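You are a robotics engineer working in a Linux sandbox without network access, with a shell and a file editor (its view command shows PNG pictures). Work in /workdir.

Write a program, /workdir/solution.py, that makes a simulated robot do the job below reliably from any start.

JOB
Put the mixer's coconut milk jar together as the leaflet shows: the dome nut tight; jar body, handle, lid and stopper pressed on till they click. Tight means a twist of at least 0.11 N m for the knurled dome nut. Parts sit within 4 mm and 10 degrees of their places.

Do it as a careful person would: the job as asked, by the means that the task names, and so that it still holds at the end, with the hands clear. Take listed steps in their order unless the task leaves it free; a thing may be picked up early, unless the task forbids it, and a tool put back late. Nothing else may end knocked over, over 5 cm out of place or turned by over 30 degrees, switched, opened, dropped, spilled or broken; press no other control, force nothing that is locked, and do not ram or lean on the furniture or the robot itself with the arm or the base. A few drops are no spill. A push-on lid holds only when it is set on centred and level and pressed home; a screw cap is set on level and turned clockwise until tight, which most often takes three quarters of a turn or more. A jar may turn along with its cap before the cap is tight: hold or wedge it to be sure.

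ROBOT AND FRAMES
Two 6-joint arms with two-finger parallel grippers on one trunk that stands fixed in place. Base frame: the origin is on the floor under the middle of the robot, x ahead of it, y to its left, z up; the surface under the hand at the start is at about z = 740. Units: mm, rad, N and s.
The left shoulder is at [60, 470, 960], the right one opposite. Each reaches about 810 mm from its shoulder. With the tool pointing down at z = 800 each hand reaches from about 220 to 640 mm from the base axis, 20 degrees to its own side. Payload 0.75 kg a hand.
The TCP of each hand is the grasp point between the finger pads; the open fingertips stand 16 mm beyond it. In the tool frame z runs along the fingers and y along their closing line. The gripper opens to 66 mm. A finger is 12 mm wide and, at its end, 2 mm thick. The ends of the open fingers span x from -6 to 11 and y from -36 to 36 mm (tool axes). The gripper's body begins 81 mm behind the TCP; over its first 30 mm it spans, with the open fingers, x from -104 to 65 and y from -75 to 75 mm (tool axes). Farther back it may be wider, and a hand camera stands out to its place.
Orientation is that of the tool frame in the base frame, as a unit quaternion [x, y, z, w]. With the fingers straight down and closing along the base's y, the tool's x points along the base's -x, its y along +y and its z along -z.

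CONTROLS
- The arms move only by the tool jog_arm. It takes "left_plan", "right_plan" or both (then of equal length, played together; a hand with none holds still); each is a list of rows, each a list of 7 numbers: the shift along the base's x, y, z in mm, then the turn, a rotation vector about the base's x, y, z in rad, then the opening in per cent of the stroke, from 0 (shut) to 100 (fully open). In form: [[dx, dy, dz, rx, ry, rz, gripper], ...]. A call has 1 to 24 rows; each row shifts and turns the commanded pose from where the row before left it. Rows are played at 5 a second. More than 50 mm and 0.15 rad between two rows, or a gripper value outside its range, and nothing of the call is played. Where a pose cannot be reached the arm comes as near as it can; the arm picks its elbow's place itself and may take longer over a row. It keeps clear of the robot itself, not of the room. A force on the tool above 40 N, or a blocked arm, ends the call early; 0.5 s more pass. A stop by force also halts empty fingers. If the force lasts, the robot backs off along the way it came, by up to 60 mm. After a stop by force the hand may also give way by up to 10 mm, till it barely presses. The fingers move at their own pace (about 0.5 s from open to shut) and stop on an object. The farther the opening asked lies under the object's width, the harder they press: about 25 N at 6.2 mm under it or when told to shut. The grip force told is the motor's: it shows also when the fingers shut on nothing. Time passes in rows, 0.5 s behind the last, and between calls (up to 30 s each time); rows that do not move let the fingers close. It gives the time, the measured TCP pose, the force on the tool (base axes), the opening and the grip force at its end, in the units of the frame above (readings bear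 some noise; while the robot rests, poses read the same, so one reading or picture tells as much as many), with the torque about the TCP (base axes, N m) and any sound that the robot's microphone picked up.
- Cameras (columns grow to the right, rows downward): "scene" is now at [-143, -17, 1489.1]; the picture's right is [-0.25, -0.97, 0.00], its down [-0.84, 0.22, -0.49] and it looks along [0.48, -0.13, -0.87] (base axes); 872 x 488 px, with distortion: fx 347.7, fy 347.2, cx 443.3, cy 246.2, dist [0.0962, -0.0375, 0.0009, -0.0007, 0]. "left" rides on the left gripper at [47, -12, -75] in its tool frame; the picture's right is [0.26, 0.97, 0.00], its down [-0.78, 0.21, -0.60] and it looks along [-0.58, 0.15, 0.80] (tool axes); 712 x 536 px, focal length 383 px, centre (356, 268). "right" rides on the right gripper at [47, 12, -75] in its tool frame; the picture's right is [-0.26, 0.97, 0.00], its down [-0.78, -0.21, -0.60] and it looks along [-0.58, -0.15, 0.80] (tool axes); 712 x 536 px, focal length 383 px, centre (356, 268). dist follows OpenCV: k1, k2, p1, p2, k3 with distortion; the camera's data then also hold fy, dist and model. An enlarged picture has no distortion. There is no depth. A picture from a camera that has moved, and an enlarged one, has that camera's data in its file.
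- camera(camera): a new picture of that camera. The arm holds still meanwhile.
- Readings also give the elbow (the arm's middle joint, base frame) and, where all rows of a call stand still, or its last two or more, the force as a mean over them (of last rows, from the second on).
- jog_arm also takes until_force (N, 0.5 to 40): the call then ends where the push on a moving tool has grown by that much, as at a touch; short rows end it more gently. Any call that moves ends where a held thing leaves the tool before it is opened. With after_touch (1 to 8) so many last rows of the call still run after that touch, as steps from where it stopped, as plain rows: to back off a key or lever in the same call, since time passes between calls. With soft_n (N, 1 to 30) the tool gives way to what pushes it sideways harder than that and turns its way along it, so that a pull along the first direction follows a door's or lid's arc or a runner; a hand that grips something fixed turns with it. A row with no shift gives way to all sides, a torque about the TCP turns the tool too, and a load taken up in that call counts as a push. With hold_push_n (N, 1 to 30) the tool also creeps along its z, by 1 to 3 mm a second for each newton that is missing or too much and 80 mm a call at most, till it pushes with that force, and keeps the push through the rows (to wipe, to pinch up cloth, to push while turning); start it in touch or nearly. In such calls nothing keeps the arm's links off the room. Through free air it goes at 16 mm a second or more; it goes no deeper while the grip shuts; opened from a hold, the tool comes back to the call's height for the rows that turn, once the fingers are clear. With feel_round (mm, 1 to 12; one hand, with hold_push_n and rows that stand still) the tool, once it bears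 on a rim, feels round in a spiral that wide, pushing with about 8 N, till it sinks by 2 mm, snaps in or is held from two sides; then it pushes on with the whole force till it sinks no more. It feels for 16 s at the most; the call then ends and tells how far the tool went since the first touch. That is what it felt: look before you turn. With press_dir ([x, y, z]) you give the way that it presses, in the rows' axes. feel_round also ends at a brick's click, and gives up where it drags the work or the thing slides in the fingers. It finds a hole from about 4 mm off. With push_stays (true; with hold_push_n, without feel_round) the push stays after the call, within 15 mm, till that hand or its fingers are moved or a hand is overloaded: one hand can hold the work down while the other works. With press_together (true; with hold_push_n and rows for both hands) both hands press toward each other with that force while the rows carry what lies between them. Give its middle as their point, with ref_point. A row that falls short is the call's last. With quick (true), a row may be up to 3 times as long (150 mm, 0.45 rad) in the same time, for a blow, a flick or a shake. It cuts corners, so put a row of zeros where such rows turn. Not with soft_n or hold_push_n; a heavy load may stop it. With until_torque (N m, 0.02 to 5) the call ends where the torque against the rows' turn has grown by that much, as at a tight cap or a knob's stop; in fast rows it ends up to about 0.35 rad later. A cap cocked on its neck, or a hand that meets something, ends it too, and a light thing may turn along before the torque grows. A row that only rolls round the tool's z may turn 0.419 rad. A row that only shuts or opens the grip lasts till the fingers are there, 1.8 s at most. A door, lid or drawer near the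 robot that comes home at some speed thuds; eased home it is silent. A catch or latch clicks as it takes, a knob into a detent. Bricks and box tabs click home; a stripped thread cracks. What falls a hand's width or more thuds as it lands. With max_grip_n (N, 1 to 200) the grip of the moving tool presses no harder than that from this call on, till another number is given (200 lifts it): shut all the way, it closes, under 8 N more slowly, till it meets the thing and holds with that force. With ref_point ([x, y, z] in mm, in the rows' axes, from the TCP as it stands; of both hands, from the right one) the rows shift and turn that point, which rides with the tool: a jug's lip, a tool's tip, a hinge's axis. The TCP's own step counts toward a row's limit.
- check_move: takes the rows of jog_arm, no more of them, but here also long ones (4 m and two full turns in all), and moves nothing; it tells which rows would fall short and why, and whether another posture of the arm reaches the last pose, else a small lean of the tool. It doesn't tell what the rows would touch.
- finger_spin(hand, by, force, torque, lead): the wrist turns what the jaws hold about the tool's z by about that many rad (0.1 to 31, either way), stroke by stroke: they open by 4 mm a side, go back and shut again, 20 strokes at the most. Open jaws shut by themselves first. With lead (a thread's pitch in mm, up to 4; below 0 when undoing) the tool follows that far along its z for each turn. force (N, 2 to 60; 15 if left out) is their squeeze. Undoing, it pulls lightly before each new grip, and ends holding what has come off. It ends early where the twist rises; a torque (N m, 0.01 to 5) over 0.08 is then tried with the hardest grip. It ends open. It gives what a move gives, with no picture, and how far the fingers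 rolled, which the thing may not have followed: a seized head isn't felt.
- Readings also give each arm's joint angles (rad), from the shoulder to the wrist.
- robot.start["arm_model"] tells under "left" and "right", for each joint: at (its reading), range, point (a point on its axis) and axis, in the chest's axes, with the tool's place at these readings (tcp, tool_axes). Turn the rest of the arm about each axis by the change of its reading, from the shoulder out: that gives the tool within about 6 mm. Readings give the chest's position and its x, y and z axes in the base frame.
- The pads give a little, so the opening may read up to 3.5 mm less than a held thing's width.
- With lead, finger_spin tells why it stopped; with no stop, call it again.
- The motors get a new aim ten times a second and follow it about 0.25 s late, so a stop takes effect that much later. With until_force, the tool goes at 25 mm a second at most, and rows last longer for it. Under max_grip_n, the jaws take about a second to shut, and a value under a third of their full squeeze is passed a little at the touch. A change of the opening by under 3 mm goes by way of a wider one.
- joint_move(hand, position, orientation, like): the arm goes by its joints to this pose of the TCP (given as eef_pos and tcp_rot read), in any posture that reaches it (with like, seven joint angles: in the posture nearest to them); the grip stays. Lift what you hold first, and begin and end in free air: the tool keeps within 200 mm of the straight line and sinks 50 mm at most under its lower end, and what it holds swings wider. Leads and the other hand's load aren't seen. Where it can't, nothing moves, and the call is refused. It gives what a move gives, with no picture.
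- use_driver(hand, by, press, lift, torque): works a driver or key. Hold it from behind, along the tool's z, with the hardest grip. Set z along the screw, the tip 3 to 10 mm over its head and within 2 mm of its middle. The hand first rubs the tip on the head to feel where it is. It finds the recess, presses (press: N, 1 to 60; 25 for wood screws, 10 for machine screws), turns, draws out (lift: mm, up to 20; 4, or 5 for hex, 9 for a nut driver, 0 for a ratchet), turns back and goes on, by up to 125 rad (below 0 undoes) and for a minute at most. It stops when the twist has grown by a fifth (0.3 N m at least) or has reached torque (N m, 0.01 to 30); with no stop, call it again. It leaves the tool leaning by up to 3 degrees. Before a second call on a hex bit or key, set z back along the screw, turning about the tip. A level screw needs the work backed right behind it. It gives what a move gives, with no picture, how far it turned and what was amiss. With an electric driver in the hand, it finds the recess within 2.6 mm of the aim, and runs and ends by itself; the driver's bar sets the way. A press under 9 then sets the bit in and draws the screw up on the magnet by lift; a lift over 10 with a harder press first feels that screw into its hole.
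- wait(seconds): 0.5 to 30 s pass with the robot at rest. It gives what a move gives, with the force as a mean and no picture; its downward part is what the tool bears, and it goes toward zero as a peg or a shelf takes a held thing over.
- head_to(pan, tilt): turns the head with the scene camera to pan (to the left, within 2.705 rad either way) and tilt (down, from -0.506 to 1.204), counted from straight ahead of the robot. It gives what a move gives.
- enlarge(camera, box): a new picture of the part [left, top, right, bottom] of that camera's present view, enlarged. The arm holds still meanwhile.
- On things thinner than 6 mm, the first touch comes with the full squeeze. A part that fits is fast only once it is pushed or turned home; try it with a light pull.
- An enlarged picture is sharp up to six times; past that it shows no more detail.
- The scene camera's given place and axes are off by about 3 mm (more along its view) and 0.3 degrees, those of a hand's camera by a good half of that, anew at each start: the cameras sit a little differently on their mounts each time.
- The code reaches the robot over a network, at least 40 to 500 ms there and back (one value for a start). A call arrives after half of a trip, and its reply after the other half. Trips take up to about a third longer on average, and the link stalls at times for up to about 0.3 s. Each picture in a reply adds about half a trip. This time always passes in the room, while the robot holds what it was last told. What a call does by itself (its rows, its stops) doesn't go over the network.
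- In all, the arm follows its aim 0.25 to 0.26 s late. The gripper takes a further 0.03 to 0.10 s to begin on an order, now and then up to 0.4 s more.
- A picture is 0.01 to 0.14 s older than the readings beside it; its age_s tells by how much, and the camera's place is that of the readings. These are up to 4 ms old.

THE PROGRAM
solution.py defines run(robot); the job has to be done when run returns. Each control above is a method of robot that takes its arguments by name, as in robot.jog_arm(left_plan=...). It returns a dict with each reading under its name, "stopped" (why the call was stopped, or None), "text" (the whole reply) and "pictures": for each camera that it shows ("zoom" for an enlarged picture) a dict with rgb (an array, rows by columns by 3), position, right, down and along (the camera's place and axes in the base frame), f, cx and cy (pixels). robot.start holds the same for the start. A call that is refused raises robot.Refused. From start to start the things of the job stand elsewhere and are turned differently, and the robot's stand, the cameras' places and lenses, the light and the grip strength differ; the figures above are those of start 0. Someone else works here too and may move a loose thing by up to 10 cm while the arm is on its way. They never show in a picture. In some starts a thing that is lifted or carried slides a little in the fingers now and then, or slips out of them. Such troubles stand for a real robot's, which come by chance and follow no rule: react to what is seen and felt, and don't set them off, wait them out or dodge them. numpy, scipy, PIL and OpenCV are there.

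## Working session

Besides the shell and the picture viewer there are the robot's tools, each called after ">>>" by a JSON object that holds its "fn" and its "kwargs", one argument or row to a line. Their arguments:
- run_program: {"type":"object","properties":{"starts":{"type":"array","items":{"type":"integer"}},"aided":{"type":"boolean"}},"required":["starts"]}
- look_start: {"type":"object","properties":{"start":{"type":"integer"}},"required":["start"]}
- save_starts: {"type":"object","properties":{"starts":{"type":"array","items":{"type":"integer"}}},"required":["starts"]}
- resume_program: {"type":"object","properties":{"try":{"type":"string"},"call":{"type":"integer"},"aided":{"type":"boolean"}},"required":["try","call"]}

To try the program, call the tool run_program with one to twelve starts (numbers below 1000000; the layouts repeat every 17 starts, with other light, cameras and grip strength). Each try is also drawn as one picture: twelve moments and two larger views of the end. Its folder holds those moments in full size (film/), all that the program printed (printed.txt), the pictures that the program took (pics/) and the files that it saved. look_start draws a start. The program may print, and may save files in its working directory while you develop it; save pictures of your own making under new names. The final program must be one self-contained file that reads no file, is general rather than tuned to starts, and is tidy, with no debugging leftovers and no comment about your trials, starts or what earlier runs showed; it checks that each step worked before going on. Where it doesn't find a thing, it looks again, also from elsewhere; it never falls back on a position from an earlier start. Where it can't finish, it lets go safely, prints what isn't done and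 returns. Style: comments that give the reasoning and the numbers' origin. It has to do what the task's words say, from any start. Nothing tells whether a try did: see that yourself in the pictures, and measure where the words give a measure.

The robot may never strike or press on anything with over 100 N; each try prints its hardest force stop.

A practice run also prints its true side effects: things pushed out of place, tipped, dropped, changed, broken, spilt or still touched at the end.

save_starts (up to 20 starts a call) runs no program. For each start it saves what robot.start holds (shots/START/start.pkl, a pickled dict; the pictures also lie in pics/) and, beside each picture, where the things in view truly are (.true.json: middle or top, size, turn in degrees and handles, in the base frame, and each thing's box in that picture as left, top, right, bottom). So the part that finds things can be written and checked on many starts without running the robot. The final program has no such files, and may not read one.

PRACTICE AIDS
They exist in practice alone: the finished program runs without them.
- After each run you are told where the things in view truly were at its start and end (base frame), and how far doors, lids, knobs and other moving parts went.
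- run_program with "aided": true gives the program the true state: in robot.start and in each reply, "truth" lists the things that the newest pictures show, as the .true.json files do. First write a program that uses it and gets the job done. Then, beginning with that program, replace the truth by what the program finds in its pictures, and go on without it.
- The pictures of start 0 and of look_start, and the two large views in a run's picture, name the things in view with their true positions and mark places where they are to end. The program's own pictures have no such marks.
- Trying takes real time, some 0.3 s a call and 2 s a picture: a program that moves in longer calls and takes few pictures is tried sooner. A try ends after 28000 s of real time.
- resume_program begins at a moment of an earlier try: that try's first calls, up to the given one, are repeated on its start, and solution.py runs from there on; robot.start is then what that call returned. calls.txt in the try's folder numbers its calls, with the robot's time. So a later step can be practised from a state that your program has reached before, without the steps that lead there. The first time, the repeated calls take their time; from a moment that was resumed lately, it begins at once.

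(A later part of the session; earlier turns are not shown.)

```bash
cd /workdir; cat dev/s80_job.py
```

```text
# ---------------------------------------------------------------------------
# The job, in the leaflet's order.
# ---------------------------------------------------------------------------
# A part counts as in its seat within so many mm; the job allows 4.
SEATED = 3.5


class Step:
    """One part to be fitted: its point tip goes to the point at on the part it sits on.

    catches are the heights over that seat where it may catch on something, each
    with the play it has there; it is let go at the height stop. It fits in so
    many ways round (0: in any). touch is where the fingertips press it home or
    turn it, and how far apart they stand to begin with. If it is within nearly
    mm of its seat, they can bring it home without a new grip.
    """

    def __init__(self, name, on, at, catches, ways=0, stop=-1.5, touch=None, nearly=SEATED, tip=(0, 0, 0)):
        self.name, self.on, self.catches, self.ways, self.stop = name, on, catches, ways, stop
        self.touch, self.nearly, self.at, self.tip = touch, nearly, np.array(at, float), np.array(tip, float)


def on_spindle(name, height, ways=0):
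    """The spindle's stud ends 78 mm over the foot's base and its square shank at 66.3 mm; a square hole takes it 3 mm lower."""
    return Step(name, "foot", (0, 0, height), [(78 - height, 1.4), ((63.3 if ways else 66.3) - height, 1.0)], ways)


STEPS = (
    on_spindle("bush", 33.5), on_spindle("four-armed beater", 42.6, 4), on_spindle("spacer", 50.8), on_spindle("two-armed beater", 59, 4),
    # The nut's thread takes 6 mm over its seat.
    Step("nut", "foot", (0, 0, 67), [(11, 1.0)], stop=3.5, touch=((0, 0, 6), 39), nearly=7),
    # No finger fits between the gasket and the foot's wall, 16 mm high: it is let go just inside the wall and sinks home.
    Step("gasket", "foot", (0, 0, 30), [(17.5, 1.2)], stop=13, nearly=25),
    Step("sleeve", "foot", (0, 0, 30.8), [(34, 3.0), (7.2, 1.4)]),
    Step("body", "foot", (0, 0, 38), [(91, 3.0), (8, 1.4)], ways=4, stop=0.5),
    Step("handle", "body", (70.4, 0, 67.8), [(17.9, 0.6)], ways=1, stop=2, touch=((7, 0, 86), 0), nearly=7, tip=(6, 0, 54.5)),
    Step("lid", "body", (0, 0, 96.3), [(8.7, 1.4)], stop=1, touch=((0, 0, 30), 31), nearly=7),
    Step("stopper", "lid", (0, 0, 19.6), [(10.4, 1.0)], stop=1, touch=((0, 0, 32), 0), nearly=7),
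)
NUT, GASKET, BODY, HANDLE, STOPPER, CLICKING = STEPS[4], STEPS[5], STEPS[7], STEPS[8], STEPS[10], STEPS[7:]
# The job asks for 0.11 N m; the rest covers the reading's noise.
TIGHT = 0.14
# Where to aim next, in units of the play, when a part catches.
PECKS = ((0, 0), (0, 0), (1, 0), (-1, 0), (0, 1), (0, -1), (1.4, 1.4), (-1.4, -1.4), (1.4, -1.4), (-1.4, 1.4))


class Job(Handler):
    def __init__(self, robot):
        super().__init__(robot)
        self.foot, self.site, self.done = self.scene["foot"], np.zeros(3), []
        # For each step that has got so far, the seat that its part was brought to, in the foot's frame.
        self.brought = {}
        # How many catches had been heard when the present step began, and how many full pushes its part has borne in silence.
        self.heard_before = self.silent_pushes = 0
        # How many strokes the nut has been given.
        self.strokes = 0

    def seat(self, step, yaw=None):
        """A part's pose when fitted, turned by yaw from the part it sits on; by default as near as may be to its present turn."""
        base = self.scene[step.on].world()
        if yaw is None:
            yaw = yaw_of(self.scene[step.name].world()) - yaw_of(base)
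            yaw -= wrap(yaw, 2 * np.pi / step.ways) if step.ways else 0
        R = rot(EZ * (yaw_of(base) + yaw))
        return pose(apply(base, step.at) - R @ step.tip, R)

    def goals(self, step):
        """The poses in which a hand may let go of a part."""
        ways = step.ways or 24
        return [shifted(self.seat(step, 2 * np.pi * k / ways), EZ * (step.stop + 1.5)) for k in range(ways)]

    def offset(self, step):
        """Where a part's tip is, from its seat."""
        return apply(self.scene[step.name].world(), step.tip) - apply(self.scene[step.on].world(), step.at)

    def site_foot(self, crowded=None):
        """The nut needs an upright hand over the foot, and the other hand has to reach it, too.

        Move it if it stands ill, or if it leaves no room round a crowded part.
        """
        scene, foot = self.scene, self.foot
        if foot.pose is None:
            self.inspect(foot)
        group, here = scene.group(foot), foot.world()
        unsteady = self.holding() or here[2, 2] < np.cos(2 * DEG) or here[0, 3] < scene.edge + 55
        # The foot wanders by up to 30 mm as the nut is turned.
        if norm(here[:3, 3] - self.site) < 40 and not unsteady and not crowded:
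            return
        sites, spare = free_sites(scene, 66, 60, group)
        sites = np.vstack([sites, here[:3, 3]])
        spare = np.r_[spare, np.linalg.norm(Room(scene, group).points[:, :2] - here[:2, 3], axis=1).min() - 66]
        right, left = (np.linalg.norm((sites - shoulder(side))[:, :2], axis=1) for side in (1, -1))
        # An upright hand works well up to 540 mm from its shoulder, and a leaning one up to 680 mm.
        costs = left + 2 * np.maximum(left - 680, 0) + 5 * np.maximum(right - 540, 0) + 2 * np.maximum(25 - spare, 0)
        # Handle and stopper are taken when the jar stands tall: its radius and half a hand's width come to 140 mm.
        for part, room, weight in ((scene["leaflet"], 150, 5), (scene["handle"], 140, 2), (scene["stopper"], 120, 1), (crowded, 130, 15)):
            if part and part.pose is not None:
                costs += weight * np.maximum(room - cKDTree(part.cloud()[:, :2]).query(sites[:, :2])[0], 0)
        costs[-1] += 1000 * unsteady - 45
        if costs.argmin() < len(sites) - 1:
            site = sites[costs.argmin()]
            self.set_down(self.fetch(foot, lambda: [pose(site, R) for R in turns(EZ, np.arange(24) * 15 * DEG)], fitting=False))
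        self.inspect(foot)
        self.site = foot.pose[:3, 3]

    def foot_is_loose(self):
        """Till the gasket is in, the foot can be taken by its wall."""
        return GASKET not in self.done

    def rake(self, part):
        if self.foot_is_loose() and part is not self.foot and norm((part.centre() - self.foot.centre())[:2]) < 110:
            self.site_foot(part)
        else:
            super().rake(part)

    def body_turn_costs(self):
        """The body may sit four ways round: what each would cost when the handle is to go on."""
        body, handle = self.scene["body"], self.scene["handle"]
        saved, costs = (body.pose, body.rides_with), []
        for seat in self.goals(BODY):
            body.pose, body.rides_with = seat, None
            # Behind the body's wall the socket is hidden from the head.
            costs.append(12 * max(seat[:2, 0] @ unit((seat[:3, 3] - HEAD)[:2]) - 0.3, 0))
            if handle.pose is not None:
                costs[-1] += min(Planner(self.scene, self.arms, handle).plan(self.goals(HANDLE))[1], 60)
        body.pose, body.rides_with = saved
        return np.array(costs) - min(costs)

    def watch(self, arm, step):
        """Look at the held part and where it is to go; tells its height over its seat."""
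        shares = self.check_hold(arm)
        if step in (BODY, HANDLE) and self.scene.find_turn(self.scene["body"], self.pictures[::2], self.hands(), 15):
            shares = self.check_hold(arm)
        self.expect(shares, self.scene[step.on])
        return self.offset(step)[2]

    def insert(self, arm, step):
        """Lower the held part past each place where it may catch. If it does, lift it and aim again."""
        part = self.scene[step.name]

        def tool_at(height, aside=(0, 0)):
            # A beater that catches may also be turned amiss.
            turn = 8 * DEG * (aside[0] + aside[1]) * ("beater" in step.name)
            return self.tool_for(arm, moved(self.seat(step), np.array([*aside, height, 0, 0, turn])))

        def lower(goal, pace):
            arm.line(goal, pace, free=False)
            # Only a move reports sounds, so no push may be left on a catch while pictures are taken.
            if step in CLICKING:
                arm.ease()

        height = self.watch(arm, step)
        for catch, play in step.catches:
            for number, peck in enumerate(PECKS):
                if number or height > catch + 9:
                    arm.line(tool_at(catch + 6), pace=12)
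                    height = self.watch(arm, step)
                for _ in range(2):
                    tip, goal = apply(inv(arm.tool) @ part.world(), step.tip), tool_at(height, play * np.array(peck))
                    if norm((apply(goal, tip) - apply(arm.tool, tip))[:2]) < 0.5 * play:
                        break
                    self.aim(arm, goal, tip, 0.4 * play)
                    height = self.watch(arm, step)
                lower(tool_at(max(catch - 7, step.stop), play * np.array(peck)), 3)
                height = self.watch(arm, step)
                if height < catch - 2.5:
                    break
            else:
                raise Setback("the %s catches on its way down" % step.name)
        if height > step.stop + 1.5:
            lower(tool_at(step.stop), 5)

    def press_home(self, arm, heard, most):
        """Bear down harder and harder, up to most N, till more than so many catches have been heard to take, or to give."""
        # The body's rim and the handle lie outside the base they stand on, and a push straight
        # down would tip them. It leans towards the jar's axis by 1 in 5; at 1 in 4 the jar slides.
        inward = (self.foot.world()[:3, 3] - apply(arm.tool, PAD)) * [1, 1, 0]
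        way, force = inward / max(5 * norm(inward), 250) - EZ, 0
        while force < most and len(self.link.catches) == heard:
            force += 4
            arm.press(way, force - 4, force)
        arm.press(way, force, 1)
        self.silent_pushes += len(self.link.catches) == heard

    def hover(self, part, spot, opening):
        """Bring a hand's fingertips level over a spot on a part; gives the arm, and its pose for each height over that."""
        arm, q = upright_over(self.scene, self.arms, apply(part.world(), spot) + EZ * 25, opening)
        arm.opening, R = opening, forward(arm.side, q)[:3, :3]

        def above(height):
            return pose(apply(part.world(), spot) + EZ * height - R @ PAD, R)

        self.travel(arm, raised(arm.side, q, 30))
        self.expect(self.look(arm, close=part, head=True), part)
        arm.line(above(18 if part.name == "nut" else 12))
        self.expect(self.look(arm), part)
        self.aim(arm, above(18 if part.name == "nut" else 12), PAD, 1.0)
        return arm, above

    def tuck_in(self):
        """A gasket that hangs on the foot's wall is pushed off it by a fingertip, 3 mm over the wall's top; gives that arm."""
        cloud = apply(inv(self.foot.world()), self.scene["gasket"].cloud())
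        radii = np.linalg.norm(cloud[:, :2], axis=1)
        worst = np.argmax(radii + cloud[:, 2])
        out = unit(cloud[worst] * [1, 1, 0])
        arm, above = self.hover(self.foot, out * (radii[worst] + 10) + EZ * 49, 0)
        arm.line(above(0), pace=6)
        arm.line(shifted(above(0), self.foot.world()[:3, :3] @ out * (34 - radii[worst])), pace=3, free=False)
        self.back_off(arm)
        return arm

    def push_home(self, step):
        """Press a part home with the fingertips alone, since a grip can pry it loose again; gives the arm that did it."""
        arm, above = self.hover(self.scene[step.name], *step.touch)
        heard = len(self.link.catches)
        arm.line(above(0), pace=4, free=False)
        # The lid's catch is the stiffest: it takes at 12 to 16 N.
        self.press_home(arm, heard, 24)
        self.back_off(arm)
        return arm

    def tighten(self, arm):
        """Run the nut down, nearly a turn with each grip, till the twist has risen."""
        foot, (spot, opening), idle = self.foot, NUT.touch, []
        pad = np.array([0.5, 0, PAD[2]])
        for _ in range(12):
            if arm.hold is None:
                # With open fingers the twist that is read is the wrist's own friction.
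                idle.append(arm.roll(-2.9 * arm.side, -2.7 * arm.side))
                self.expect(self.look(arm, seek=foot), foot)
                R = turn_between(arm.tool[:3, 2], -EZ) @ arm.tool[:3, :3]
                self.aim(arm, pose(apply(foot.world(), NUT.at + spot) - R @ pad, R), pad, 1.0)
                arm.grip(0)
            else:
                self.attach(NUT, 5)
                arm.hold, self.scene["nut"].spread = None, spread((0.3, 0.3, 1), 0.5)
            # The first 4 strokes cannot reach the seat. After them, bearing down keeps the foot from turning along too soon.
            self.strokes += 1
            before = apply(arm.tool, pad)
            twist = arm.roll(2.8 * arm.side, force=3 if self.strokes <= 4 else np.clip(2 * self.strokes - 4, 10, 18))
            foot.pose = shifted(foot.pose, (apply(arm.tool, pad) - before) * [1, 1, 0])
            arm.ease()
            arm.grip(opening)
            if self.strokes > 4 and idle and twist - np.median(idle) > TIGHT:
                self.back_off(arm)
                # Once the nut is tight, the foot turns along.
                self.look(arm, close=foot, seek=foot, head=True)
                self.scene.find_turn(foot, self.pictures, self.hands())
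                return
            # Fingers that have slid down the nut would sweep the beater round on their way back.
            sunk = apply(foot.world(), NUT.at + spot)[2] - apply(arm.tool, pad)[2]
            if sunk > 2:
                arm.line(shifted(arm.tool, EZ * (sunk + 3)), pace=5, free=False)
        raise Setback("the nut does not come tight")

    def attach(self, step, height=0.0):
        """Take a part to be so high over the seat that it was brought to."""
        part = self.scene[step.name]
        part.pose, part.rides_with, part.spread = shifted(self.brought[step], EZ * height), self.foot, spread(0.7, 1)

    def misfit(self, arm, step):
        """Look for a part in its seat, and where it may have caught over it. Tells how many mm it is off; inf if it is not on the jar."""
        part = self.scene[step.name]
        before = None if part.pose is None else part.world()
        self.attach(step)
        part.spread = spread((1.5, 1.5, 4), 4)
        share = self.look(arm, close=part, head=True).get(part, (0, 0))[0]
        if share < part.least_share + 0.2:
            starts = [shifted(self.brought[step], EZ * height) @ pose(R=rot(EZ * turn * DEG))
                      for height in [5] + [catch for catch, _ in step.catches] for turn in ((0, -20, 20) if step.ways == 4 else (0,))]
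            if self.reconsider(part, starts, self.pictures[::2]):
                share = self.look(arm, close=part, head=True).get(part, (0, 0))[0]
        if share < 0.7 * part.least_share:
            part.pose, part.rides_with = before, None
            return np.inf
        part.spread = spread(0.7, 1)
        # The tilt is counted so that 7 degrees weigh as much as 3.5 mm.
        return max(norm(self.offset(step)), 0.5 * angle_between(part.world()[:3, 2], EZ) / DEG)

    def clicked(self, step):
        catches = self.link.catches
        return step in CLICKING and (sum(catches) > 0 if step is BODY else 1 in catches[self.heard_before:])

    def put_on(self, step, seen):
        """Fetch a part and lower it into its seat; gives the arm that did it."""
        part = self.scene[step.name]
        if seen:
            part.ride_with(None)
        costs = self.body_turn_costs() if step is BODY else 0.0
        arm = self.fetch(part, lambda: self.goals(step), costs, seen=seen).arm
        self.brought[step] = inv(self.foot.world()) @ self.seat(step)
        self.silent_pushes = 0
        self.insert(arm, step)
        self.brought[step] = inv(self.foot.world()) @ self.seat(step)
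        if step is BODY and not self.clicked(step):
            # Its catch takes at about 4 N; from 20 N on, a hand at its rim drags the jar.
            self.press_home(arm, len(self.link.catches), 12)
        if step is NUT:
            self.strokes = 0
        else:
            self.let_go(arm)
        return arm

    def fit_part(self, step):
        # An earlier try may have left the part on the jar.
        left_on, misfit = step in self.brought and not self.holding(), np.inf
        if left_on or self.foot.pose is None:
            arm = self.inspect(self.foot)
            misfit = self.misfit(arm, step) if left_on else np.inf
        # What has clicked must stay, and so must the nut on its thread: to take it again would lift the whole jar.
        if self.clicked(step) and left_on:
            self.attach(step)
        elif misfit > step.nearly or step is BODY and not self.silent_pushes:
            arm = self.put_on(step, np.isfinite(misfit))
        elif step is NUT:
            arm, _ = self.hover(self.scene["nut"], *step.touch)
        elif step is GASKET and misfit > SEATED:
            arm = self.tuck_in()
        if step is NUT:
            self.tighten(arm)
        elif step.touch:
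            if not self.clicked(step) and self.misfit(arm, step) > step.nearly:
                raise Setback("the %s is not in its seat" % step.name)
            self.attach(step, 0 if self.clicked(step) else 2)
            # A catch lower down that has come loose is pressed home again along with this one.
            for _ in range(3):
                if sum(self.link.catches) <= CLICKING.index(step):
                    arm = self.push_home(step)
        if self.misfit(arm, step) > SEATED:
            if not self.clicked(step):
                raise Setback("the %s is not in its seat" % step.name)
            self.attach(step)
        if step in CLICKING and not self.clicked(step):
            if self.silent_pushes < (1 if step is BODY else 3):
                raise Setback("the %s does not click home" % step.name)
            # A click between two calls goes unheard. A part that is seen in its seat and bears more than its catch needs has taken.
            print("No click was heard, but the %s sits in its seat and yields no more." % step.name)
            self.link.catches.append(1)

    def recover(self):
        """A part that has clicked home is not to be lifted again."""
        for arm, step in ((arm, step) for arm in self.arms for step in self.brought):
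            if arm.hold is not None and arm.hold.part.name == step.name and self.clicked(step):
                self.let_go(arm)
        super().recover()

    def attempt(self, action, *arguments):
        """Carry out an action; after a setback, see anew what lies where and try again, up to twelve times."""
        for number in range(13):
            try:
                if number:
                    self.recover()
                # A grip that has failed twice is given up for a fresh look and a new one.
                if number and number % 2 == 0:
                    self.empty_hands()
                return action(*arguments)
            except (Setback, np.linalg.LinAlgError) as setback:
                print(setback)
        raise Setback("too many setbacks")

    def work(self):
        self.attempt(self.survey)
        for step in STEPS:
            if self.foot_is_loose():
                self.attempt(self.site_foot)
            self.heard_before = len(self.link.catches)
            self.attempt(self.fit_part, step)
            self.done.append(step)
        # A push on the stopper reaches every catch but the handle's.
        for step in (STOPPER, HANDLE):
            if sum(self.link.catches) < len(CLICKING):
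                self.attempt(self.push_home, step)

    def withdraw(self):
        """Set down whatever a hand still holds, and take both hands away."""
        self.empty_hands()
        for arm in self.arms:
            self.park(arm)


def run(robot):
    job = Job(robot)
    for stage in (job.work, lambda: job.attempt(job.withdraw)):
        try:
            stage()
        except Setback as setback:
            print("Giving up:", setback)
    missing = [step.name for step in STEPS if step not in job.done]
    if missing:
        print("Not done: these parts are not fitted:", ", ".join(missing))
    elif sum(job.link.catches) < len(CLICKING):
        print("Not done: a catch has come loose and does not take again.")
    else:
        print("The jar is put together.")
```

```bash
cd /workdir; cat dev/s70_work.py
```

```text
# ---------------------------------------------------------------------------
# Handling: look, take, carry, set down.
# ---------------------------------------------------------------------------
# The stretch of table on which the things may lie, and the head's pan and tilt that show it.
WORK_AREA = np.array([(x, y, z) for x in (200, 730) for y in (-700, 460) for z in (TABLE_Z, TABLE_Z + 120)])
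HEAD_PAN, HEAD_TILT = -0.13, 0.85


def swivel(camera, picture, shift):
    """Turn a camera so that what it should see moves by shift pixels."""
    camera.pose = camera.pose @ pose(R=rot(np.array([shift[1], -shift[0], 0]) / picture.f))


def place(things, poses):
    for thing, T in zip(things, poses):
        thing.pose = T


def ball(centre, radius):
    return centre + radius * np.vstack([np.eye(3), -np.eye(3)])


class Handler:
    def __init__(self, robot):
        self.link, self.scene = Link(robot), Scene()
        self.arms, self.sought = self.link.arms, set()
        self.link.turn_head(HEAD_PAN, HEAD_TILT)

    # ----- looking

    def holding(self):
        return any(arm.hold for arm in self.arms)

    def hands(self):
        return [thing for arm in self.arms for thing in arm.solids()]

    def align_head(self, picture):
        """The hands' pictures have the last word on where things are: fit the head's own place to them."""
        head, hiding = self.link.head, self.scene.known() + self.hands()
        fixed = [part for part in self.scene.known() if isinstance(part.carriers()[-1], Part) and part.name != "leaflet"]
        if fixed:
            swivel(head, picture, best_shift(picture, fixed, hiding, 0.012 * picture.f)[0])
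            fit([picture], fixed, hiding, {head: (head.pose, spread(4, 0.1))}, (8, 5, 3))

    def survey(self):
        """With both hands out of the way, find out from the head what lies where."""
        for arm in self.arms:
            self.park(arm)
        picture = self.link.mosaic(WORK_AREA, (3, 2))
        self.align_head(picture)
        self.scene.survey(picture)

    def look(self, arm, close=None, seek=None, head=False):
        """Fit the hand's pose and all things in view to its camera's picture; tells how well each agrees.

        close is a part to enlarge as well (with head, also from there); seek one that may be 14 mm off.
        """
        scene, camera = self.scene, arm.camera
        pictures = [self.link.picture(arm)]
        if close is not None:
            pictures.append(self.link.close_up(arm, close.centre() + 1.25 * (close.cloud() - close.centre())))
        wide, prior = pictures[0], arm.camera_prior()
        things, hiding = scene.known(), scene.known() + self.hands()
        variances = np.diag(prior[1])
        doubt = 2.2 * wide.f * np.sqrt(variances[3:].max() + variances[:3].max() / 200 ** 2)
        if doubt > 14:
            swivel(camera, wide, best_shift(wide, [t for t in things if camera not in t.carriers()], hiding, min(doubt, 60))[0])
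        counts = np.bincount(Edges(wide, things, hiding).owner, minlength=len(things))
        if head:
            pictures.append(self.link.close_up(None, ball(close.centre(), close.radius + 30)))
            self.align_head(pictures[-1])
            counts += np.bincount(Edges(pictures[-1], things, hiding).owner, minlength=len(things))
        things = [thing for thing, count in zip(things, counts) if count > 3 or thing is seek]
        priors = {c: (c.pose, c.spread) for thing in things for c in thing.carriers() if isinstance(c, Part)}
        priors[camera] = prior
        shares, spreads = fit([wide], things, hiding, priors, (30, 20, 12, 7, 4, 3) if doubt > 14 else (14, 8, 4, 3))
        if seek is not None:
            middle = seek.centre()
            shift, _ = best_shift(wide, scene.group(seek), hiding, 14 * wide.f / norm(middle - camera.pose[:3, 3]))
            found = shifted(seek.world(), wide.point_at(wide.pixel_of(middle) + shift, middle[2]) - middle)
            self.reconsider(seek, [seek.pose @ inv(seek.world()) @ found], pictures, 0.03)
            priors[seek] = (seek.pose, seek.spread)
        starts = [camera.pose]
        if head:
            priors[self.link.head] = (self.link.head.pose, spread(2, 0.05))
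            starts += self.sight_hand(arm, pictures[-1], spreads[camera] + 0.2 * prior[1]) if arm.hold else []
        if seek is not None or close is not None:
            before, results = [thing.pose for thing in priors], []
            for start in starts:
                place(priors, before)
                camera.pose = start
                shares, spreads = fit(pictures, things, hiding, priors, (16, 10, 6, 4, 3) if head else (8, 5, 3))
                results.append((overall(shares), shares, spreads, [thing.pose for thing in priors]))
            _, shares, spreads, poses = max(results, key=lambda result: result[0])
            place(priors, poses)
        arm.learn(prior, spreads[camera])
        self.pictures = pictures
        return shares

    def sight_hand(self, arm, picture, covariance):
        """A large part in hand hides much from the hand's camera. Lists that camera's pose as the head has it, if that is far off."""
        things, hiding = arm.fingers + [arm.hold.part], self.scene.known() + self.hands()
        pad, head = apply(arm.tool, PAD), picture.camera.pose
        scale = picture.f / norm(pad - head[:3, 3])
        (_, near_merit), (shift, merit) = (best_shift(picture, things, hiding, reach * scale) for reach in (2, 18))
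        H = head[:3, :2].T @ lever(pad - arm.camera.pose[:3, 3])[:3]
        step = covariance @ H.T @ np.linalg.solve(H @ covariance @ H.T, shift / scale)
        return [moved(arm.camera.pose, step)] if merit > 1.2 * near_merit else []

    def reconsider(self, part, starts, pictures, lead=0.12):
        """Fit a part from its pose and from some others; tells whether one of those agreed better by lead, and was taken."""
        results = []
        for part.pose in [part.pose] + starts:
            shares, _ = fit(pictures, self.scene.group(part), self.scene.known() + self.hands(),
                            {part: (part.pose, part.spread)}, (14, 8, 4, 3))
            results.append((overall(shares) + lead * (not results), part.pose))
        part.pose = max(results, key=lambda result: result[0])[1]
        return part.pose is not results[0][1]

    @staticmethod
    def expect(shares, part):
        """Raise a setback if enough of a part should show, and does not."""
        share, count = shares.get(part, (1, 0))
        if count > 12 and share < 0.7 * part.least_share:
            raise Setback("the %s is not where it was" % part.name)

    def colours(self, picture, wide, without):
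        colours = Colours(picture, wide)
        for thing in self.scene.known() + self.hands():
            if without not in thing.carriers():
                colours.explain(thing)
        return colours

    def view(self, target, distance, without=()):
        """Bring an empty hand's camera to bear on a point; gives that arm."""
        arm, q = viewpoint(self.scene, [arm for arm in self.arms if arm.hold is None], target, distance, without)
        arm.opening = STROKE
        self.travel(arm, q)
        self.look(arm)
        return arm

    def inspect(self, part):
        """From the head alone it is hard to tell how a part lies: judge that anew, from close by as well. Gives the arm that looked."""
        if part.pose is None:
            self.hunt(part)
        spot = part.centre()
        try:
            arm = self.view(spot, 165 + part.radius, self.scene.group(part))
        except Setback:
            part.refute(spot)
            raise
        around = ball(spot, 1.2 * part.radius + 18)
        wide, near, far = self.link.picture(arm), self.link.close_up(arm, around), self.link.close_up(None, around)
        self.align_head(far)
        self.scene.search(part, self.colours(near, wide, part), far, self.hands())
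        if part.pose is None:
            part.refute(spot)
            raise Setback("the %s is not where it was" % part.name)
        part.refuted = []
        return arm

    def hunt(self, part):
        """The head cannot see a part: look for it with the hands' cameras, all over the table."""
        for y, x in ((y, x) for y in (-120, 80, -320, 260, -520) for x in (540, 340)):
            try:
                wide = self.link.picture(self.view(np.array([x, y, TABLE_Z]), 330))
            except Setback:
                continue
            self.scene.search(part, self.colours(wide, None, part), hands=self.hands())
            if part.pose is not None:
                return
        part.refuted = []
        raise Setback("the %s is nowhere to be seen" % part.name)

    # ----- moving

    def park(self, arm):
        """Take a hand out of the other's way and out of the head camera's view."""
        goal = inverse(arm.side, pose([340, -490 * arm.side - 30, 1060], TOOL_DOWN))
        if np.abs(arm.q - goal)[:3].max() > 0.1:
            arm.follow(plan_route(self.scene, arm, goal))

    def travel(self, arm, goal):
        for other in self.arms:
            if other is not arm:
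                self.park(other)
        arm.follow(plan_route(self.scene, arm, goal))

    @staticmethod
    def aim(arm, goal, point, tolerance):
        """Bring a point of the tool frame to within tolerance mm of its place, seen from above."""
        for _ in range(4):
            here = apply(arm.tool, point)
            miss, turn = apply(goal, point) - here, rotvec(inv(arm.tool) @ goal)
            if norm(miss[:2]) > 3.5 or abs(miss[2]) > 2.5 or norm(turn[:2]) > 2.5 * DEG:
                arm.line(goal)
            elif norm(miss[:2]) > tolerance or abs(turn[2]) > 1.5 * DEG:
                arm.nudge(here, miss, turn[2])
            else:
                break

    def take(self, move):
        """Take a part from where it lies, or from the other hand."""
        arm, part = move.arm, move.part
        giver = next((other for other in self.arms if other.hold), None)

        def above(height):
            return backed(part.world() @ move.grip, height + part.clinging)

        arm.opening = move.opening
        if giver:
            self.check_hold(giver)
            # Each hand's pose has an error of its own.
            part.spread = spread(5, 4)
            arm.follow(plan_route(self.scene, arm, arm.joints_for(above(85))))
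        else:
            part.pose = move.start
            self.travel(arm, facing(arm.side, raised(arm.side, arm.joints_for(above(40)), 70), part.centre()))
        self.expect(self.look(arm, close=part, seek=part), part)
        arm.line(above(30))
        self.expect(self.look(arm), part)
        self.aim(arm, above(30), PAD, 1.5)
        arm.line(above(0), pace=12)
        # So near, the edges of steel are too faint to prove the part there. The fingers will tell.
        self.look(arm)
        self.aim(arm, above(0), PAD, 0.8)
        # Fingertips that bear on the ground can be neither steered nor shut.
        if arm.force[2] > BEARING:
            short = 1 + max(-apply(inv(above(0)), arm.tool[:3, 3])[2], 0)
            arm.line(above(short), free=False)
            self.aim(arm, above(short), PAD, 0.8)
        arm.grip(0)
        # The pads give, and the body's flaring wall reads wider than it is.
        if not max(move.width - 4, 0.7) < arm.width < move.width + 5:
            arm.grip(move.opening)
            self.back_off(arm)
            raise Setback("the fingers missed the " + part.name)
        taken_from, pad, pegged = part.world(), apply(inv(arm.mount), PAD), self.scene.is_pegged(part)
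        part.ride_with(arm.camera)
        # It may slide a little in the pads, and swivel about them.
        from_pad, gripped = lever(part.pose[:3, 3] - pad), part.pose
        part.spread, arm.hold = from_pad @ spread(1.5, 2.5) @ from_pad.T, move
        if giver:
            giver.hold = None
            giver.grip(giver.width + 18)
            giver.line(backed(giver.tool, 70), pace=15)
        else:
            arm.line(shifted(arm.tool, EZ * move.lift), pace=15)
        if pegged and arm.force[2] < LIFTING:
            part.clinging += 1.0
            self.put_back(arm, taken_from, "the board comes up with the %s")
        self.check_hold(arm)
        # A part that has lost a third of its bite would not stay in the fingers on the way.
        if not giver and arm.mount[2, :3] @ (apply(part.pose @ inv(gripped), pad) - pad) > 5.5:
            self.put_back(arm, taken_from, "the %s slid in the fingers")

    def put_back(self, arm, taken_from, why):
        name = arm.hold.part.name
        arm.line(self.tool_for(arm, taken_from), pace=6, free=False)
        self.let_go(arm)
        raise Setback(why % name)

    def check_hold(self, arm):
        """Measure how a part sits in the fingers; if it has slid, try its likely new places."""
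        part = arm.hold.part
        # The hand's own camera sees too little of these to tell their tilt, and they hide from it what is below.
        before, head = part.pose, part.name in ("sleeve", "body", "handle", "lid")
        shares = self.look(arm, close=part, head=head)
        share, fitted = shares.get(part, (0, 0))[0], part.pose
        if share < part.least_share + 0.2:
            pad = inv(arm.mount) @ pose(PAD)
            slides = [pose((x, 0, z), rot(EY * turn * DEG)) for x in (-5, 0, 5) for z in (-5, 0, 5) for turn in (-12, 0, 12)]
            slides += [pose(R=rot(heading(way) * 6 * DEG)) for way in np.arange(6) * 60 * DEG]
            if self.reconsider(part, [pad @ slide @ inv(pad) @ before for slide in slides], self.pictures[::2], 0.07):
                # The whole view shows few of a small part's edges, so a new close-up has to bear that out.
                again = self.look(arm, close=part, head=head)
                shares, part.pose = (again, part.pose) if again.get(part, (0, 0))[0] > share + 0.07 else (shares, fitted)
        self.expect(shares, part)
        return shares

    @staticmethod
    def tool_for(arm, goal):
        """The tool pose that puts the held part at the goal pose."""
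        return goal @ inv(arm.hold.part.world()) @ arm.tool

    def let_go(self, arm):
        """Ease off any push, open the fingers a little and draw them back."""
        move = arm.hold
        arm.ease()
        move.part.ride_with(None)
        arm.hold = None
        arm.grip(move.release)
        self.back_off(arm)

    @staticmethod
    def back_off(arm):
        # Where a joint's limit bars the way back along the fingers, straight up has to do.
        with suppress(Setback):
            arm.line(backed(arm.tool, 30), pace=15)
        arm.follow(arm.swing(arm.q, raised(arm.side, arm.q, 40)))

    def carry(self, move):
        move.arm.hold = move
        self.travel(move.arm, move.arm.joints_for(self.tool_for(move.arm, shifted(move.goal, EZ * move.drop))))

    def empty_hands(self):
        for arm in self.arms:
            if arm.hold is not None:
                self.carry(Planner(self.scene, self.arms, arm.hold.part).way_down())
                self.set_down(arm.hold)

    def set_down(self, move):
        arm, part = move.arm, move.part
        self.check_hold(arm)
        arm.line(self.tool_for(arm, shifted(move.goal, -EZ * 1.5)), pace=6, free=False)
        self.let_go(arm)
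        self.scene.settle(part, arm.camera.pose[:3, 3])

    def rake(self, part):
        """Draw a part away from what leaves the fingers no room round it. They grip it better than the table does."""
        arm, tool, way = plan_rake(self.scene, self.arms, part)
        arm.opening, before = 0, part.centre()
        self.travel(arm, arm.joints_for(backed(tool, 50)))
        self.expect(self.look(arm, close=part, seek=part), part)
        arm.line(backed(shifted(tool, part.centre() - before), 10))
        self.look(arm)
        tool = shifted(tool, part.centre() - before)
        self.aim(arm, backed(tool, 10), PAD, 1.0)
        arm.line(tool, pace=4, free=False)
        arm.follow([arm.joints_for(shifted(tool, way * share)) for share in np.linspace(0, 1, 16)], free=False, push=-EZ * 4)
        self.back_off(arm)
        part.pose = shifted(part.pose, way)
        self.survey()

    def fetch(self, part, goals, goal_costs=0.0, fitting=True, seen=False):
        """Get a part in hand and over one of the goals, setting it down for a new grip where need be; gives the last Move."""
        for _ in range(7):
            # From afar an empty peg can pass for its part, so only the first try trusts the peg.
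            if not (seen or self.holding() or self.scene.is_pegged(part) and part not in self.sought):
                self.inspect(part)
            self.sought.add(part)
            moves = Planner(self.scene, self.arms, part).plan(goals(), goal_costs, fitting)[0]
            if not moves and (seen or self.holding()):
                raise Setback("no hand has a way to bring the %s to its place" % part.name)
            if not moves:
                self.rake(part)
            seen = False
            for move in moves:
                if move.arm.hold is None:
                    self.take(move)
                self.carry(move)
                if move.final:
                    return move
                if not move.in_air:
                    self.set_down(move)
                    break
        raise Setback("the %s will not lie so that a hand can take it" % part.name)

    def recover(self):
        """After a setback: get the hands clear, then see anew what lies where."""
        for arm in self.arms:
            if arm.hold is not None and arm.width < max(arm.hold.width - 6, 0.7):
                arm.hold.part.pose = arm.hold.part.rides_with = arm.hold = None
            if arm.hold is not None:
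                part = arm.hold.part
                rise = Room(self.scene, self.scene.group(part)).rise_to_clear(part.cloud()) + 15
                if rise > 5:
                    arm.line(shifted(arm.tool, EZ * rise), pace=10)
            elif min(Room(self.scene).clearance(arm.tool, hand_shape(arm.width))) < 18:
                if arm.opening < arm.width - 1:
                    arm.grip(min(arm.width + 12, STROKE))
                self.back_off(arm)
        self.survey()
```

```bash
cd /workdir; cat dev/s50_arm.py dev/s55_link.py; cat dev/mk.sh
```

```text
# ---------------------------------------------------------------------------
# An arm: where its hand truly is, and how to get it somewhere despite friction.
# ---------------------------------------------------------------------------
STROKE = 66.0
# The middle of the fingertips, in the tool frame.
PAD = np.array([3.0, 0.0, 16.7])
# In free air the joints' friction reads as up to 4 N upward and 6 N downward; beyond these the hand bears on, or lifts, something.
BEARING, LIFTING = 6.0, -8.0
# Each joint is a spring (N mm/rad) between its command and its link. Gravity
# pulls it past the command, by so many rad for each mm of the hand's lever, and
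# it only starts once the command leads by its lost motion, which grows with
# that lever, too. All were fitted to moves between random postures.
STIFFNESS = np.array([43, 265, 227, 10.4, 37, 10.4]) * 1e3
SAG = np.array([0, 40, 28, 90, 70, 0]) * 1e-6
LOST_MOTION, LOST_MOTION_PER_MM = np.array([4, 2, 9, 2.5, 2, 5.5]) * 1e-3, np.array([0, 25, 0, 0, 0, 0]) * 1e-6
# The hand camera's nominal place and axes in the tool frame, from the robot's description.
MOUNTS = {name: pose((47.2, 12.5 * s, -75), Rotation.from_matrix(
    [[-0.2563 * s, -0.7758, -0.5765], [0.9666, -0.206 * s, -0.1526 * s], [0, -0.5964, 0.8027]]).as_matrix())
    for name, s in SIDE.items()}


class Arm:
    # The reading's error has a lasting part, as if each joint were misread, and
    # a passing part that belongs to one posture. Pictures tell about both.
    LASTING = np.diag(np.array([0.015, 0.015, 0.015, 0.045, 0.045, 0.045]) ** 2)
    PASSING = spread(2.0, 0.6)

    def __init__(self, link, name):
        self.link, self.name, self.side = link, name, SIDE[name]
        self.camera, self.mount = Thing(name + " camera", []), MOUNTS[name]
        self.fingers = [Thing("finger", FINGERS[side], rides_with=self.camera) for side in (1, -1)]
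        self.housing = Thing("hand", [box(FINGER, *spans) for spans in HAND_BOXES], inv(self.mount), self.camera)
        self.forearm = Thing("forearm", [box(FINGER, (-22, 22), (-22, 22), (-FOREARM, 20))])
        self.error = np.zeros(12)
        self.error_spread = block_diag(self.LASTING, self.PASSING)
        self.command, self.bias = None, np.zeros(6)
        # hold is the Move under way while the hand holds a part.
        self.opening, self.hold, self.q = STROKE, None, None

    def take_readings(self, reply):
        q = np.array(reply[self.name + "_joint angles"])[[0, 1, 3, 4, 5, 6]]
        # The position is told more finely than the joint angles are.
        q[:3] += np.linalg.lstsq(jacobian(self.side, q)[:3, :3],
                                 reply[self.name + "_eef_pos"] - forward(self.side, q)[:3, 3], rcond=0.02)[0]
        if self.q is not None:
            kept = np.exp(-np.abs(q - self.q).sum() / 3)
            fade = np.diag(np.r_[np.ones(6), np.full(6, kept)])
            self.error = fade @ self.error
            self.error_spread = fade @ self.error_spread @ fade + block_diag(np.zeros((6, 6)), (1 - kept ** 2) * self.PASSING)
        self.q, self.width = q, reply[self.name + "_grip_width"]
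        self.force, self.torque = np.array(reply[self.name + "_contact_force"]), np.array(reply[self.name + "_wrist_torque"])
        self.update()

    def update(self):
        T, axes, points = chain(self.side, self.q + self.error[:6])
        self.tool, along = moved(T, self.error[6:]), self.side * axes[3]
        self.camera.pose = self.tool @ self.mount
        self.forearm.pose = pose(points[3], np.c_[np.cross(axes[2], along), axes[2], along])
        for side, finger_ in zip((1, -1), self.fingers):
            finger_.pose = inv(self.mount) @ pose(EY * side * self.width / 2)

    def solids(self):
        return self.fingers + [self.housing, self.forearm]

    def calibrate(self, data):
        """The camera sits a little off its nominal place: the open finger blades in a picture tell by how much."""
        camera = Thing("mount", [], self.mount)
        blades = [Thing("blade", FINGERS[side][:1], pose(EY * side * self.width / 2)) for side in (1, -1)]
        fit([Picture(data, camera)], blades, blades, {camera: (self.mount, spread(1.5, 0.12))}, (20, 12, 7, 4, 3))
        self.mount = camera.pose
        self.update()

    def camera_prior(self):
        H = self._sensitivity()
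        return self.camera.pose, H @ self.error_spread @ H.T + spread(0.2, 0.1)

    def _sensitivity(self):
        return lever(self.tool[:3, :3] @ self.mount[:3, 3]) @ np.c_[jacobian(self.side, self.q), np.eye(6)]

    def learn(self, prior, covariance):
        """Take over the camera pose that a fit from this prior has left, as a Kalman filter would."""
        gain = self.error_spread @ self._sensitivity().T @ np.linalg.inv(prior[1])
        seen = self.camera.pose
        self.error = self.error + gain @ step_between(prior[0], seen)
        self.error_spread = self.error_spread - gain @ (prior[1] - covariance) @ gain.T
        self.error[6:] = step_between(forward(self.side, self.q + self.error[:6]), seen @ inv(self.mount))
        self.update()

    def joints_for(self, tool):
        q = inverse(self.side, within_reach(self.side, moved(tool, -self.error[6:]))) - self.error[:6]
        if not np.all((q > JOINT_LOW) & (q < JOINT_HIGH)):
            raise Setback("the %s arm cannot reach that far" % self.name)
        return q

    def command_for(self, q, way=0.0, push=(0, 0, 0)):
        """The pose to command so that the joints stand at q, on the verge of turning this way, and push so."""
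        T, axes, points = chain(self.side, q)
        levers = np.sum(np.cross(T[:3, 3] - 110 * T[:3, 2] - points, -EZ) * axes, axis=1)
        strain = np.sum(np.cross(apply(T, PAD) - points, push) * axes, axis=1) / STIFFNESS
        lead = np.clip(way + strain / 0.002, -1, 1) * (LOST_MOTION + LOST_MOTION_PER_MM * np.abs(levers))
        return forward(self.side, q - SAG * levers + self.bias + lead + strain)

    def anchor(self):
        """Rows only shift the commanded pose, which cannot be read. A joint move sets it to a known one."""
        self.bias = np.zeros(6)
        command = self.command_for(self.q)
        self.link.call("joint_move", hand=self.name, position=command[:3, 3].tolist(), like=np.insert(self.q, 2, 0).tolist(),
                       orientation=Rotation.from_matrix(command[:3, :3]).as_quat().tolist())
        self.command = command

    def play(self, commands):
        """Lead the commanded pose through these, a row for each or more where the robot's limits ask for it."""
        rows, before = [], self.command
        for command in commands:
            step = step_between(before, command)
            rolling = norm(command[:3, 2] - before[:3, 2]) + norm(step[:3]) < 1e-6
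            count = int(max(norm(step[:3]) / 49, norm(step[3:]) / (0.41 if rolling else 0.148))) + 1
            rows += [step / count] * count
            before = command
        for first in range(0, len(rows), 24):
            plan = [row.tolist() + [100 * self.opening / STROKE] for row in rows[first:first + 24]]
            reply = self.link.call("jog_arm", **{self.name + "_plan": plan})
            if reply["stopped"] or "out of reach" in reply["text"]:
                self.anchor()
                raise Setback("the %s arm was stopped: %s" % (self.name, reply["stopped"] or "out of reach"))
        self.command = before

    def follow(self, path, free=True, push=(0, 0, 0)):
        """Go through these joint angles. Joints that have nowhere to go are held amid their lost motion.

        Half of what a move through free air misses by is made up in the next.
        """
        q, way, commands = self.q, np.zeros(6), []
        for goal in path:
            q, way = goal, np.clip(way + (goal - q) / 0.002, -1, 1)
            commands.append(self.command_for(goal, way, push))
        self.play(commands)
        if free and self.force[2] < BEARING:
            self.bias += 0.5 * np.clip(q - self.q, -0.015, 0.015) * (np.abs(way) > 0.7)

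    def ease(self):
        """Stay put, and stop pushing."""
        self.follow([self.q], free=False)

    def line(self, goal, pace=40.0, free=True):
        """Go straight to a pose, by at most pace mm a row."""
        step = step_between(self.tool, goal)
        count = int(max(norm(step[:3]) / pace, norm(step[3:]) / 0.12)) + 1
        self.follow([self.joints_for(moved(self.tool, step * (k + 1) / count)) for k in range(count)], free)

    def nudge(self, point, shift, roll):
        """Move a point that rides with the tool sideways by a millimetre or two, and roll the tool.

        The wrist joints alone do it: they have hardly any lost motion.
        """
        J = jacobian(self.side, self.q + self.error[:6], point)
        step = np.linalg.solve(np.vstack([J[:2, 3:], self.tool[:3, 2] @ J[3:, 3:]]), np.r_[shift[:2], roll])
        self.follow([self.q + np.r_[0, 0, 0, step]])

    def press(self, way, start, force):
        """Bear on what the hand touches, from one force to another by 2 N a row."""
        forces = np.linspace(start, force, int(abs(force - start) / 2) + 2)[1:]
        self.play([self.command_for(self.q, push=way * f) for f in forces])

    def roll(self, *stations, force=0.0):
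        """Turn the last joint alone through these angles, while bearing down; tells the twist against it at the end."""
        stations = (self.q[5], *stations)
        angles = [angle for a, b in zip(stations, stations[1:]) for angle in np.linspace(a, b, int(abs(b - a) / 0.4) + 2)]
        # Over rows that stand still the reading is a mean.
        self.follow([np.r_[self.q[:5], angle] for angle in angles + angles[-1:] * 3], free=False, push=-EZ * force)
        return -self.torque @ self.tool[:3, 2]

    def grip(self, opening):
        self.opening = opening
        self.play([self.command_for(self.q)])

    def swing(self, start, end):
        """Joint angles from start to end, one set for each row. All joints turn evenly, so none meets a limit."""
        along = [forward(self.side, start + (end - start) * share) for share in np.linspace(0, 1, 9)]
        steps = np.array([step_between(a, b) for a, b in zip(along, along[1:])])
        count = int(8 * max(np.linalg.norm(steps[:, :3], axis=1).max() / 42, np.linalg.norm(steps[:, 3:], axis=1).max() / 0.135)) + 1
        if np.abs(end - start).max() < 1e-6:
            return []
        # The first and last rows are half as long, to start and stop gently.
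        return [start + (end - start) * min((k + 0.5) / count, 1) for k in range(count + 1)]


class Link:
    """The robot: passes calls on, keeps both arms' readings fresh and fetches pictures."""

    def __init__(self, robot):
        self.robot = robot
        self.arms = [Arm(self, name) for name in SIDE]
        for arm in self.arms:
            arm.take_readings(robot.start)
            arm.calibrate(robot.start["pictures"][arm.name])
        self.lenses = {arm.name: self._lens(robot.start["pictures"][arm.name]) for arm in self.arms}
        self.head = Thing("scene camera", [])
        # +1 for each catch that was heard to take, -1 for each that came loose.
        self.catches = []
        for arm in self.arms:
            arm.anchor()

    @staticmethod
    def _lens(data):
        return {"f": data["f"], "centre": np.array([data["cx"], data["cy"]]), "dist": data.get("dist", (0, 0)),
                "size": np.array(data["rgb"].shape[1::-1])}

    def call(self, control, **arguments):
        try:
            reply = getattr(self.robot, control)(**arguments)
        except self.robot.Refused as refusal:
            raise Setback("the robot refused a call: %s" % refusal)
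        heard = str(reply.get("heard"))
        self.catches += [1] * (heard.count("snap") + heard.count("click")) + [-1] * heard.count("pop")
        if "left_eef_pos" in reply:
            for arm in self.arms:
                arm.take_readings(reply)
        return reply

    def turn_head(self, pan, tilt):
        self.call("head_to", pan=pan, tilt=tilt)
        data = self.call("camera", camera="scene")["pictures"]["scene"]
        self.lenses["scene"], self.head.pose = self._lens(data), camera_pose(data)

    def _pixels(self, name, camera, points):
        lens, X = self.lenses[name], apply(inv(camera.pose), points)
        flat = X[:, :2] / np.maximum(X[:, 2:], 10)
        r2 = np.minimum(np.sum(flat ** 2, axis=1, keepdims=True), 1.5)
        pixels = lens["f"] * flat * (1 + lens["dist"][0] * r2 + lens["dist"][1] * r2 ** 2) + lens["centre"]
        return np.clip(pixels, 0, lens["size"])

    def _enlarged(self, name, middle, zoom):
        size = self.lenses[name]["size"]
        half = size / (2 * np.clip(zoom, 1, 6))
        middle = np.clip(middle, half, size - half)
        corners = [int(round(v)) for v in np.r_[middle - half, middle + half]]
        return self.call("enlarge", camera=name, box=corners)["pictures"]["zoom"]

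    def picture(self, arm):
        return Picture(self.call("camera", camera=arm.name)["pictures"][arm.name], arm.camera)

    def close_up(self, arm, points):
        """An enlarged picture that just shows the points: from an arm's camera, or else from the head."""
        name, camera = ("scene", self.head) if arm is None else (arm.name, arm.camera)
        pixels = self._pixels(name, camera, points)
        low, high = pixels.min(axis=0), pixels.max(axis=0)
        return Picture(self._enlarged(name, (low + high) / 2, (self.lenses[name]["size"] / (high - low + 1)).min()), camera)

    def mosaic(self, points, grid):
        """One large picture of the points from the head, pieced together from a grid of enlarged ones."""
        pixels = self._pixels("scene", self.head, points)
        low, cell = pixels.min(axis=0), np.ptp(pixels, axis=0) / grid
        zoom = (self.lenses["scene"]["size"] / (1.08 * cell)).min()
        tiles = [self._enlarged("scene", low + cell * (np.array(index) + 0.5), zoom) for index in np.ndindex(*grid)]
        return Picture(stitched(tiles), self.head)


def stitched(tiles):
    """Enlarged pictures share one viewpoint and have no distortion, so they differ by scale and shift only."""
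    f = min(tile["f"] for tile in tiles)
    corners = [(np.array([(0, 0), tile["rgb"].shape[1::-1]]) - [tile["cx"], tile["cy"]]) * f / tile["f"] for tile in tiles]
    centre = -np.min(corners, axis=(0, 1))
    width, height = (np.max(corners, axis=(0, 1)) + centre).astype(int)
    rgb = np.zeros((height, width, 3), np.uint8)
    for tile, (corner, _) in zip(tiles, corners):
        scale = f / tile["f"]
        warp = np.c_[np.eye(2) * scale, corner + centre + 0.5 * (scale - 1)]
        layer = cv2.warpAffine(tile["rgb"], warp, (width, height), flags=cv2.INTER_CUBIC, borderMode=cv2.BORDER_REPLICATE)
        covered = cv2.warpAffine(np.ones(tile["rgb"].shape[:2], np.uint8), warp, (width, height), flags=cv2.INTER_NEAREST)
        rgb[covered > 0] = layer[covered > 0]
    return {"rgb": rgb, "f": f, "cx": centre[0], "cy": centre[1]}


#!/bin/bash
cd /workdir/dev; cat s[0-9][0-9]_*.py harness.py "$@" > ../solution.py; python3 -m py_compile ../solution.py
```

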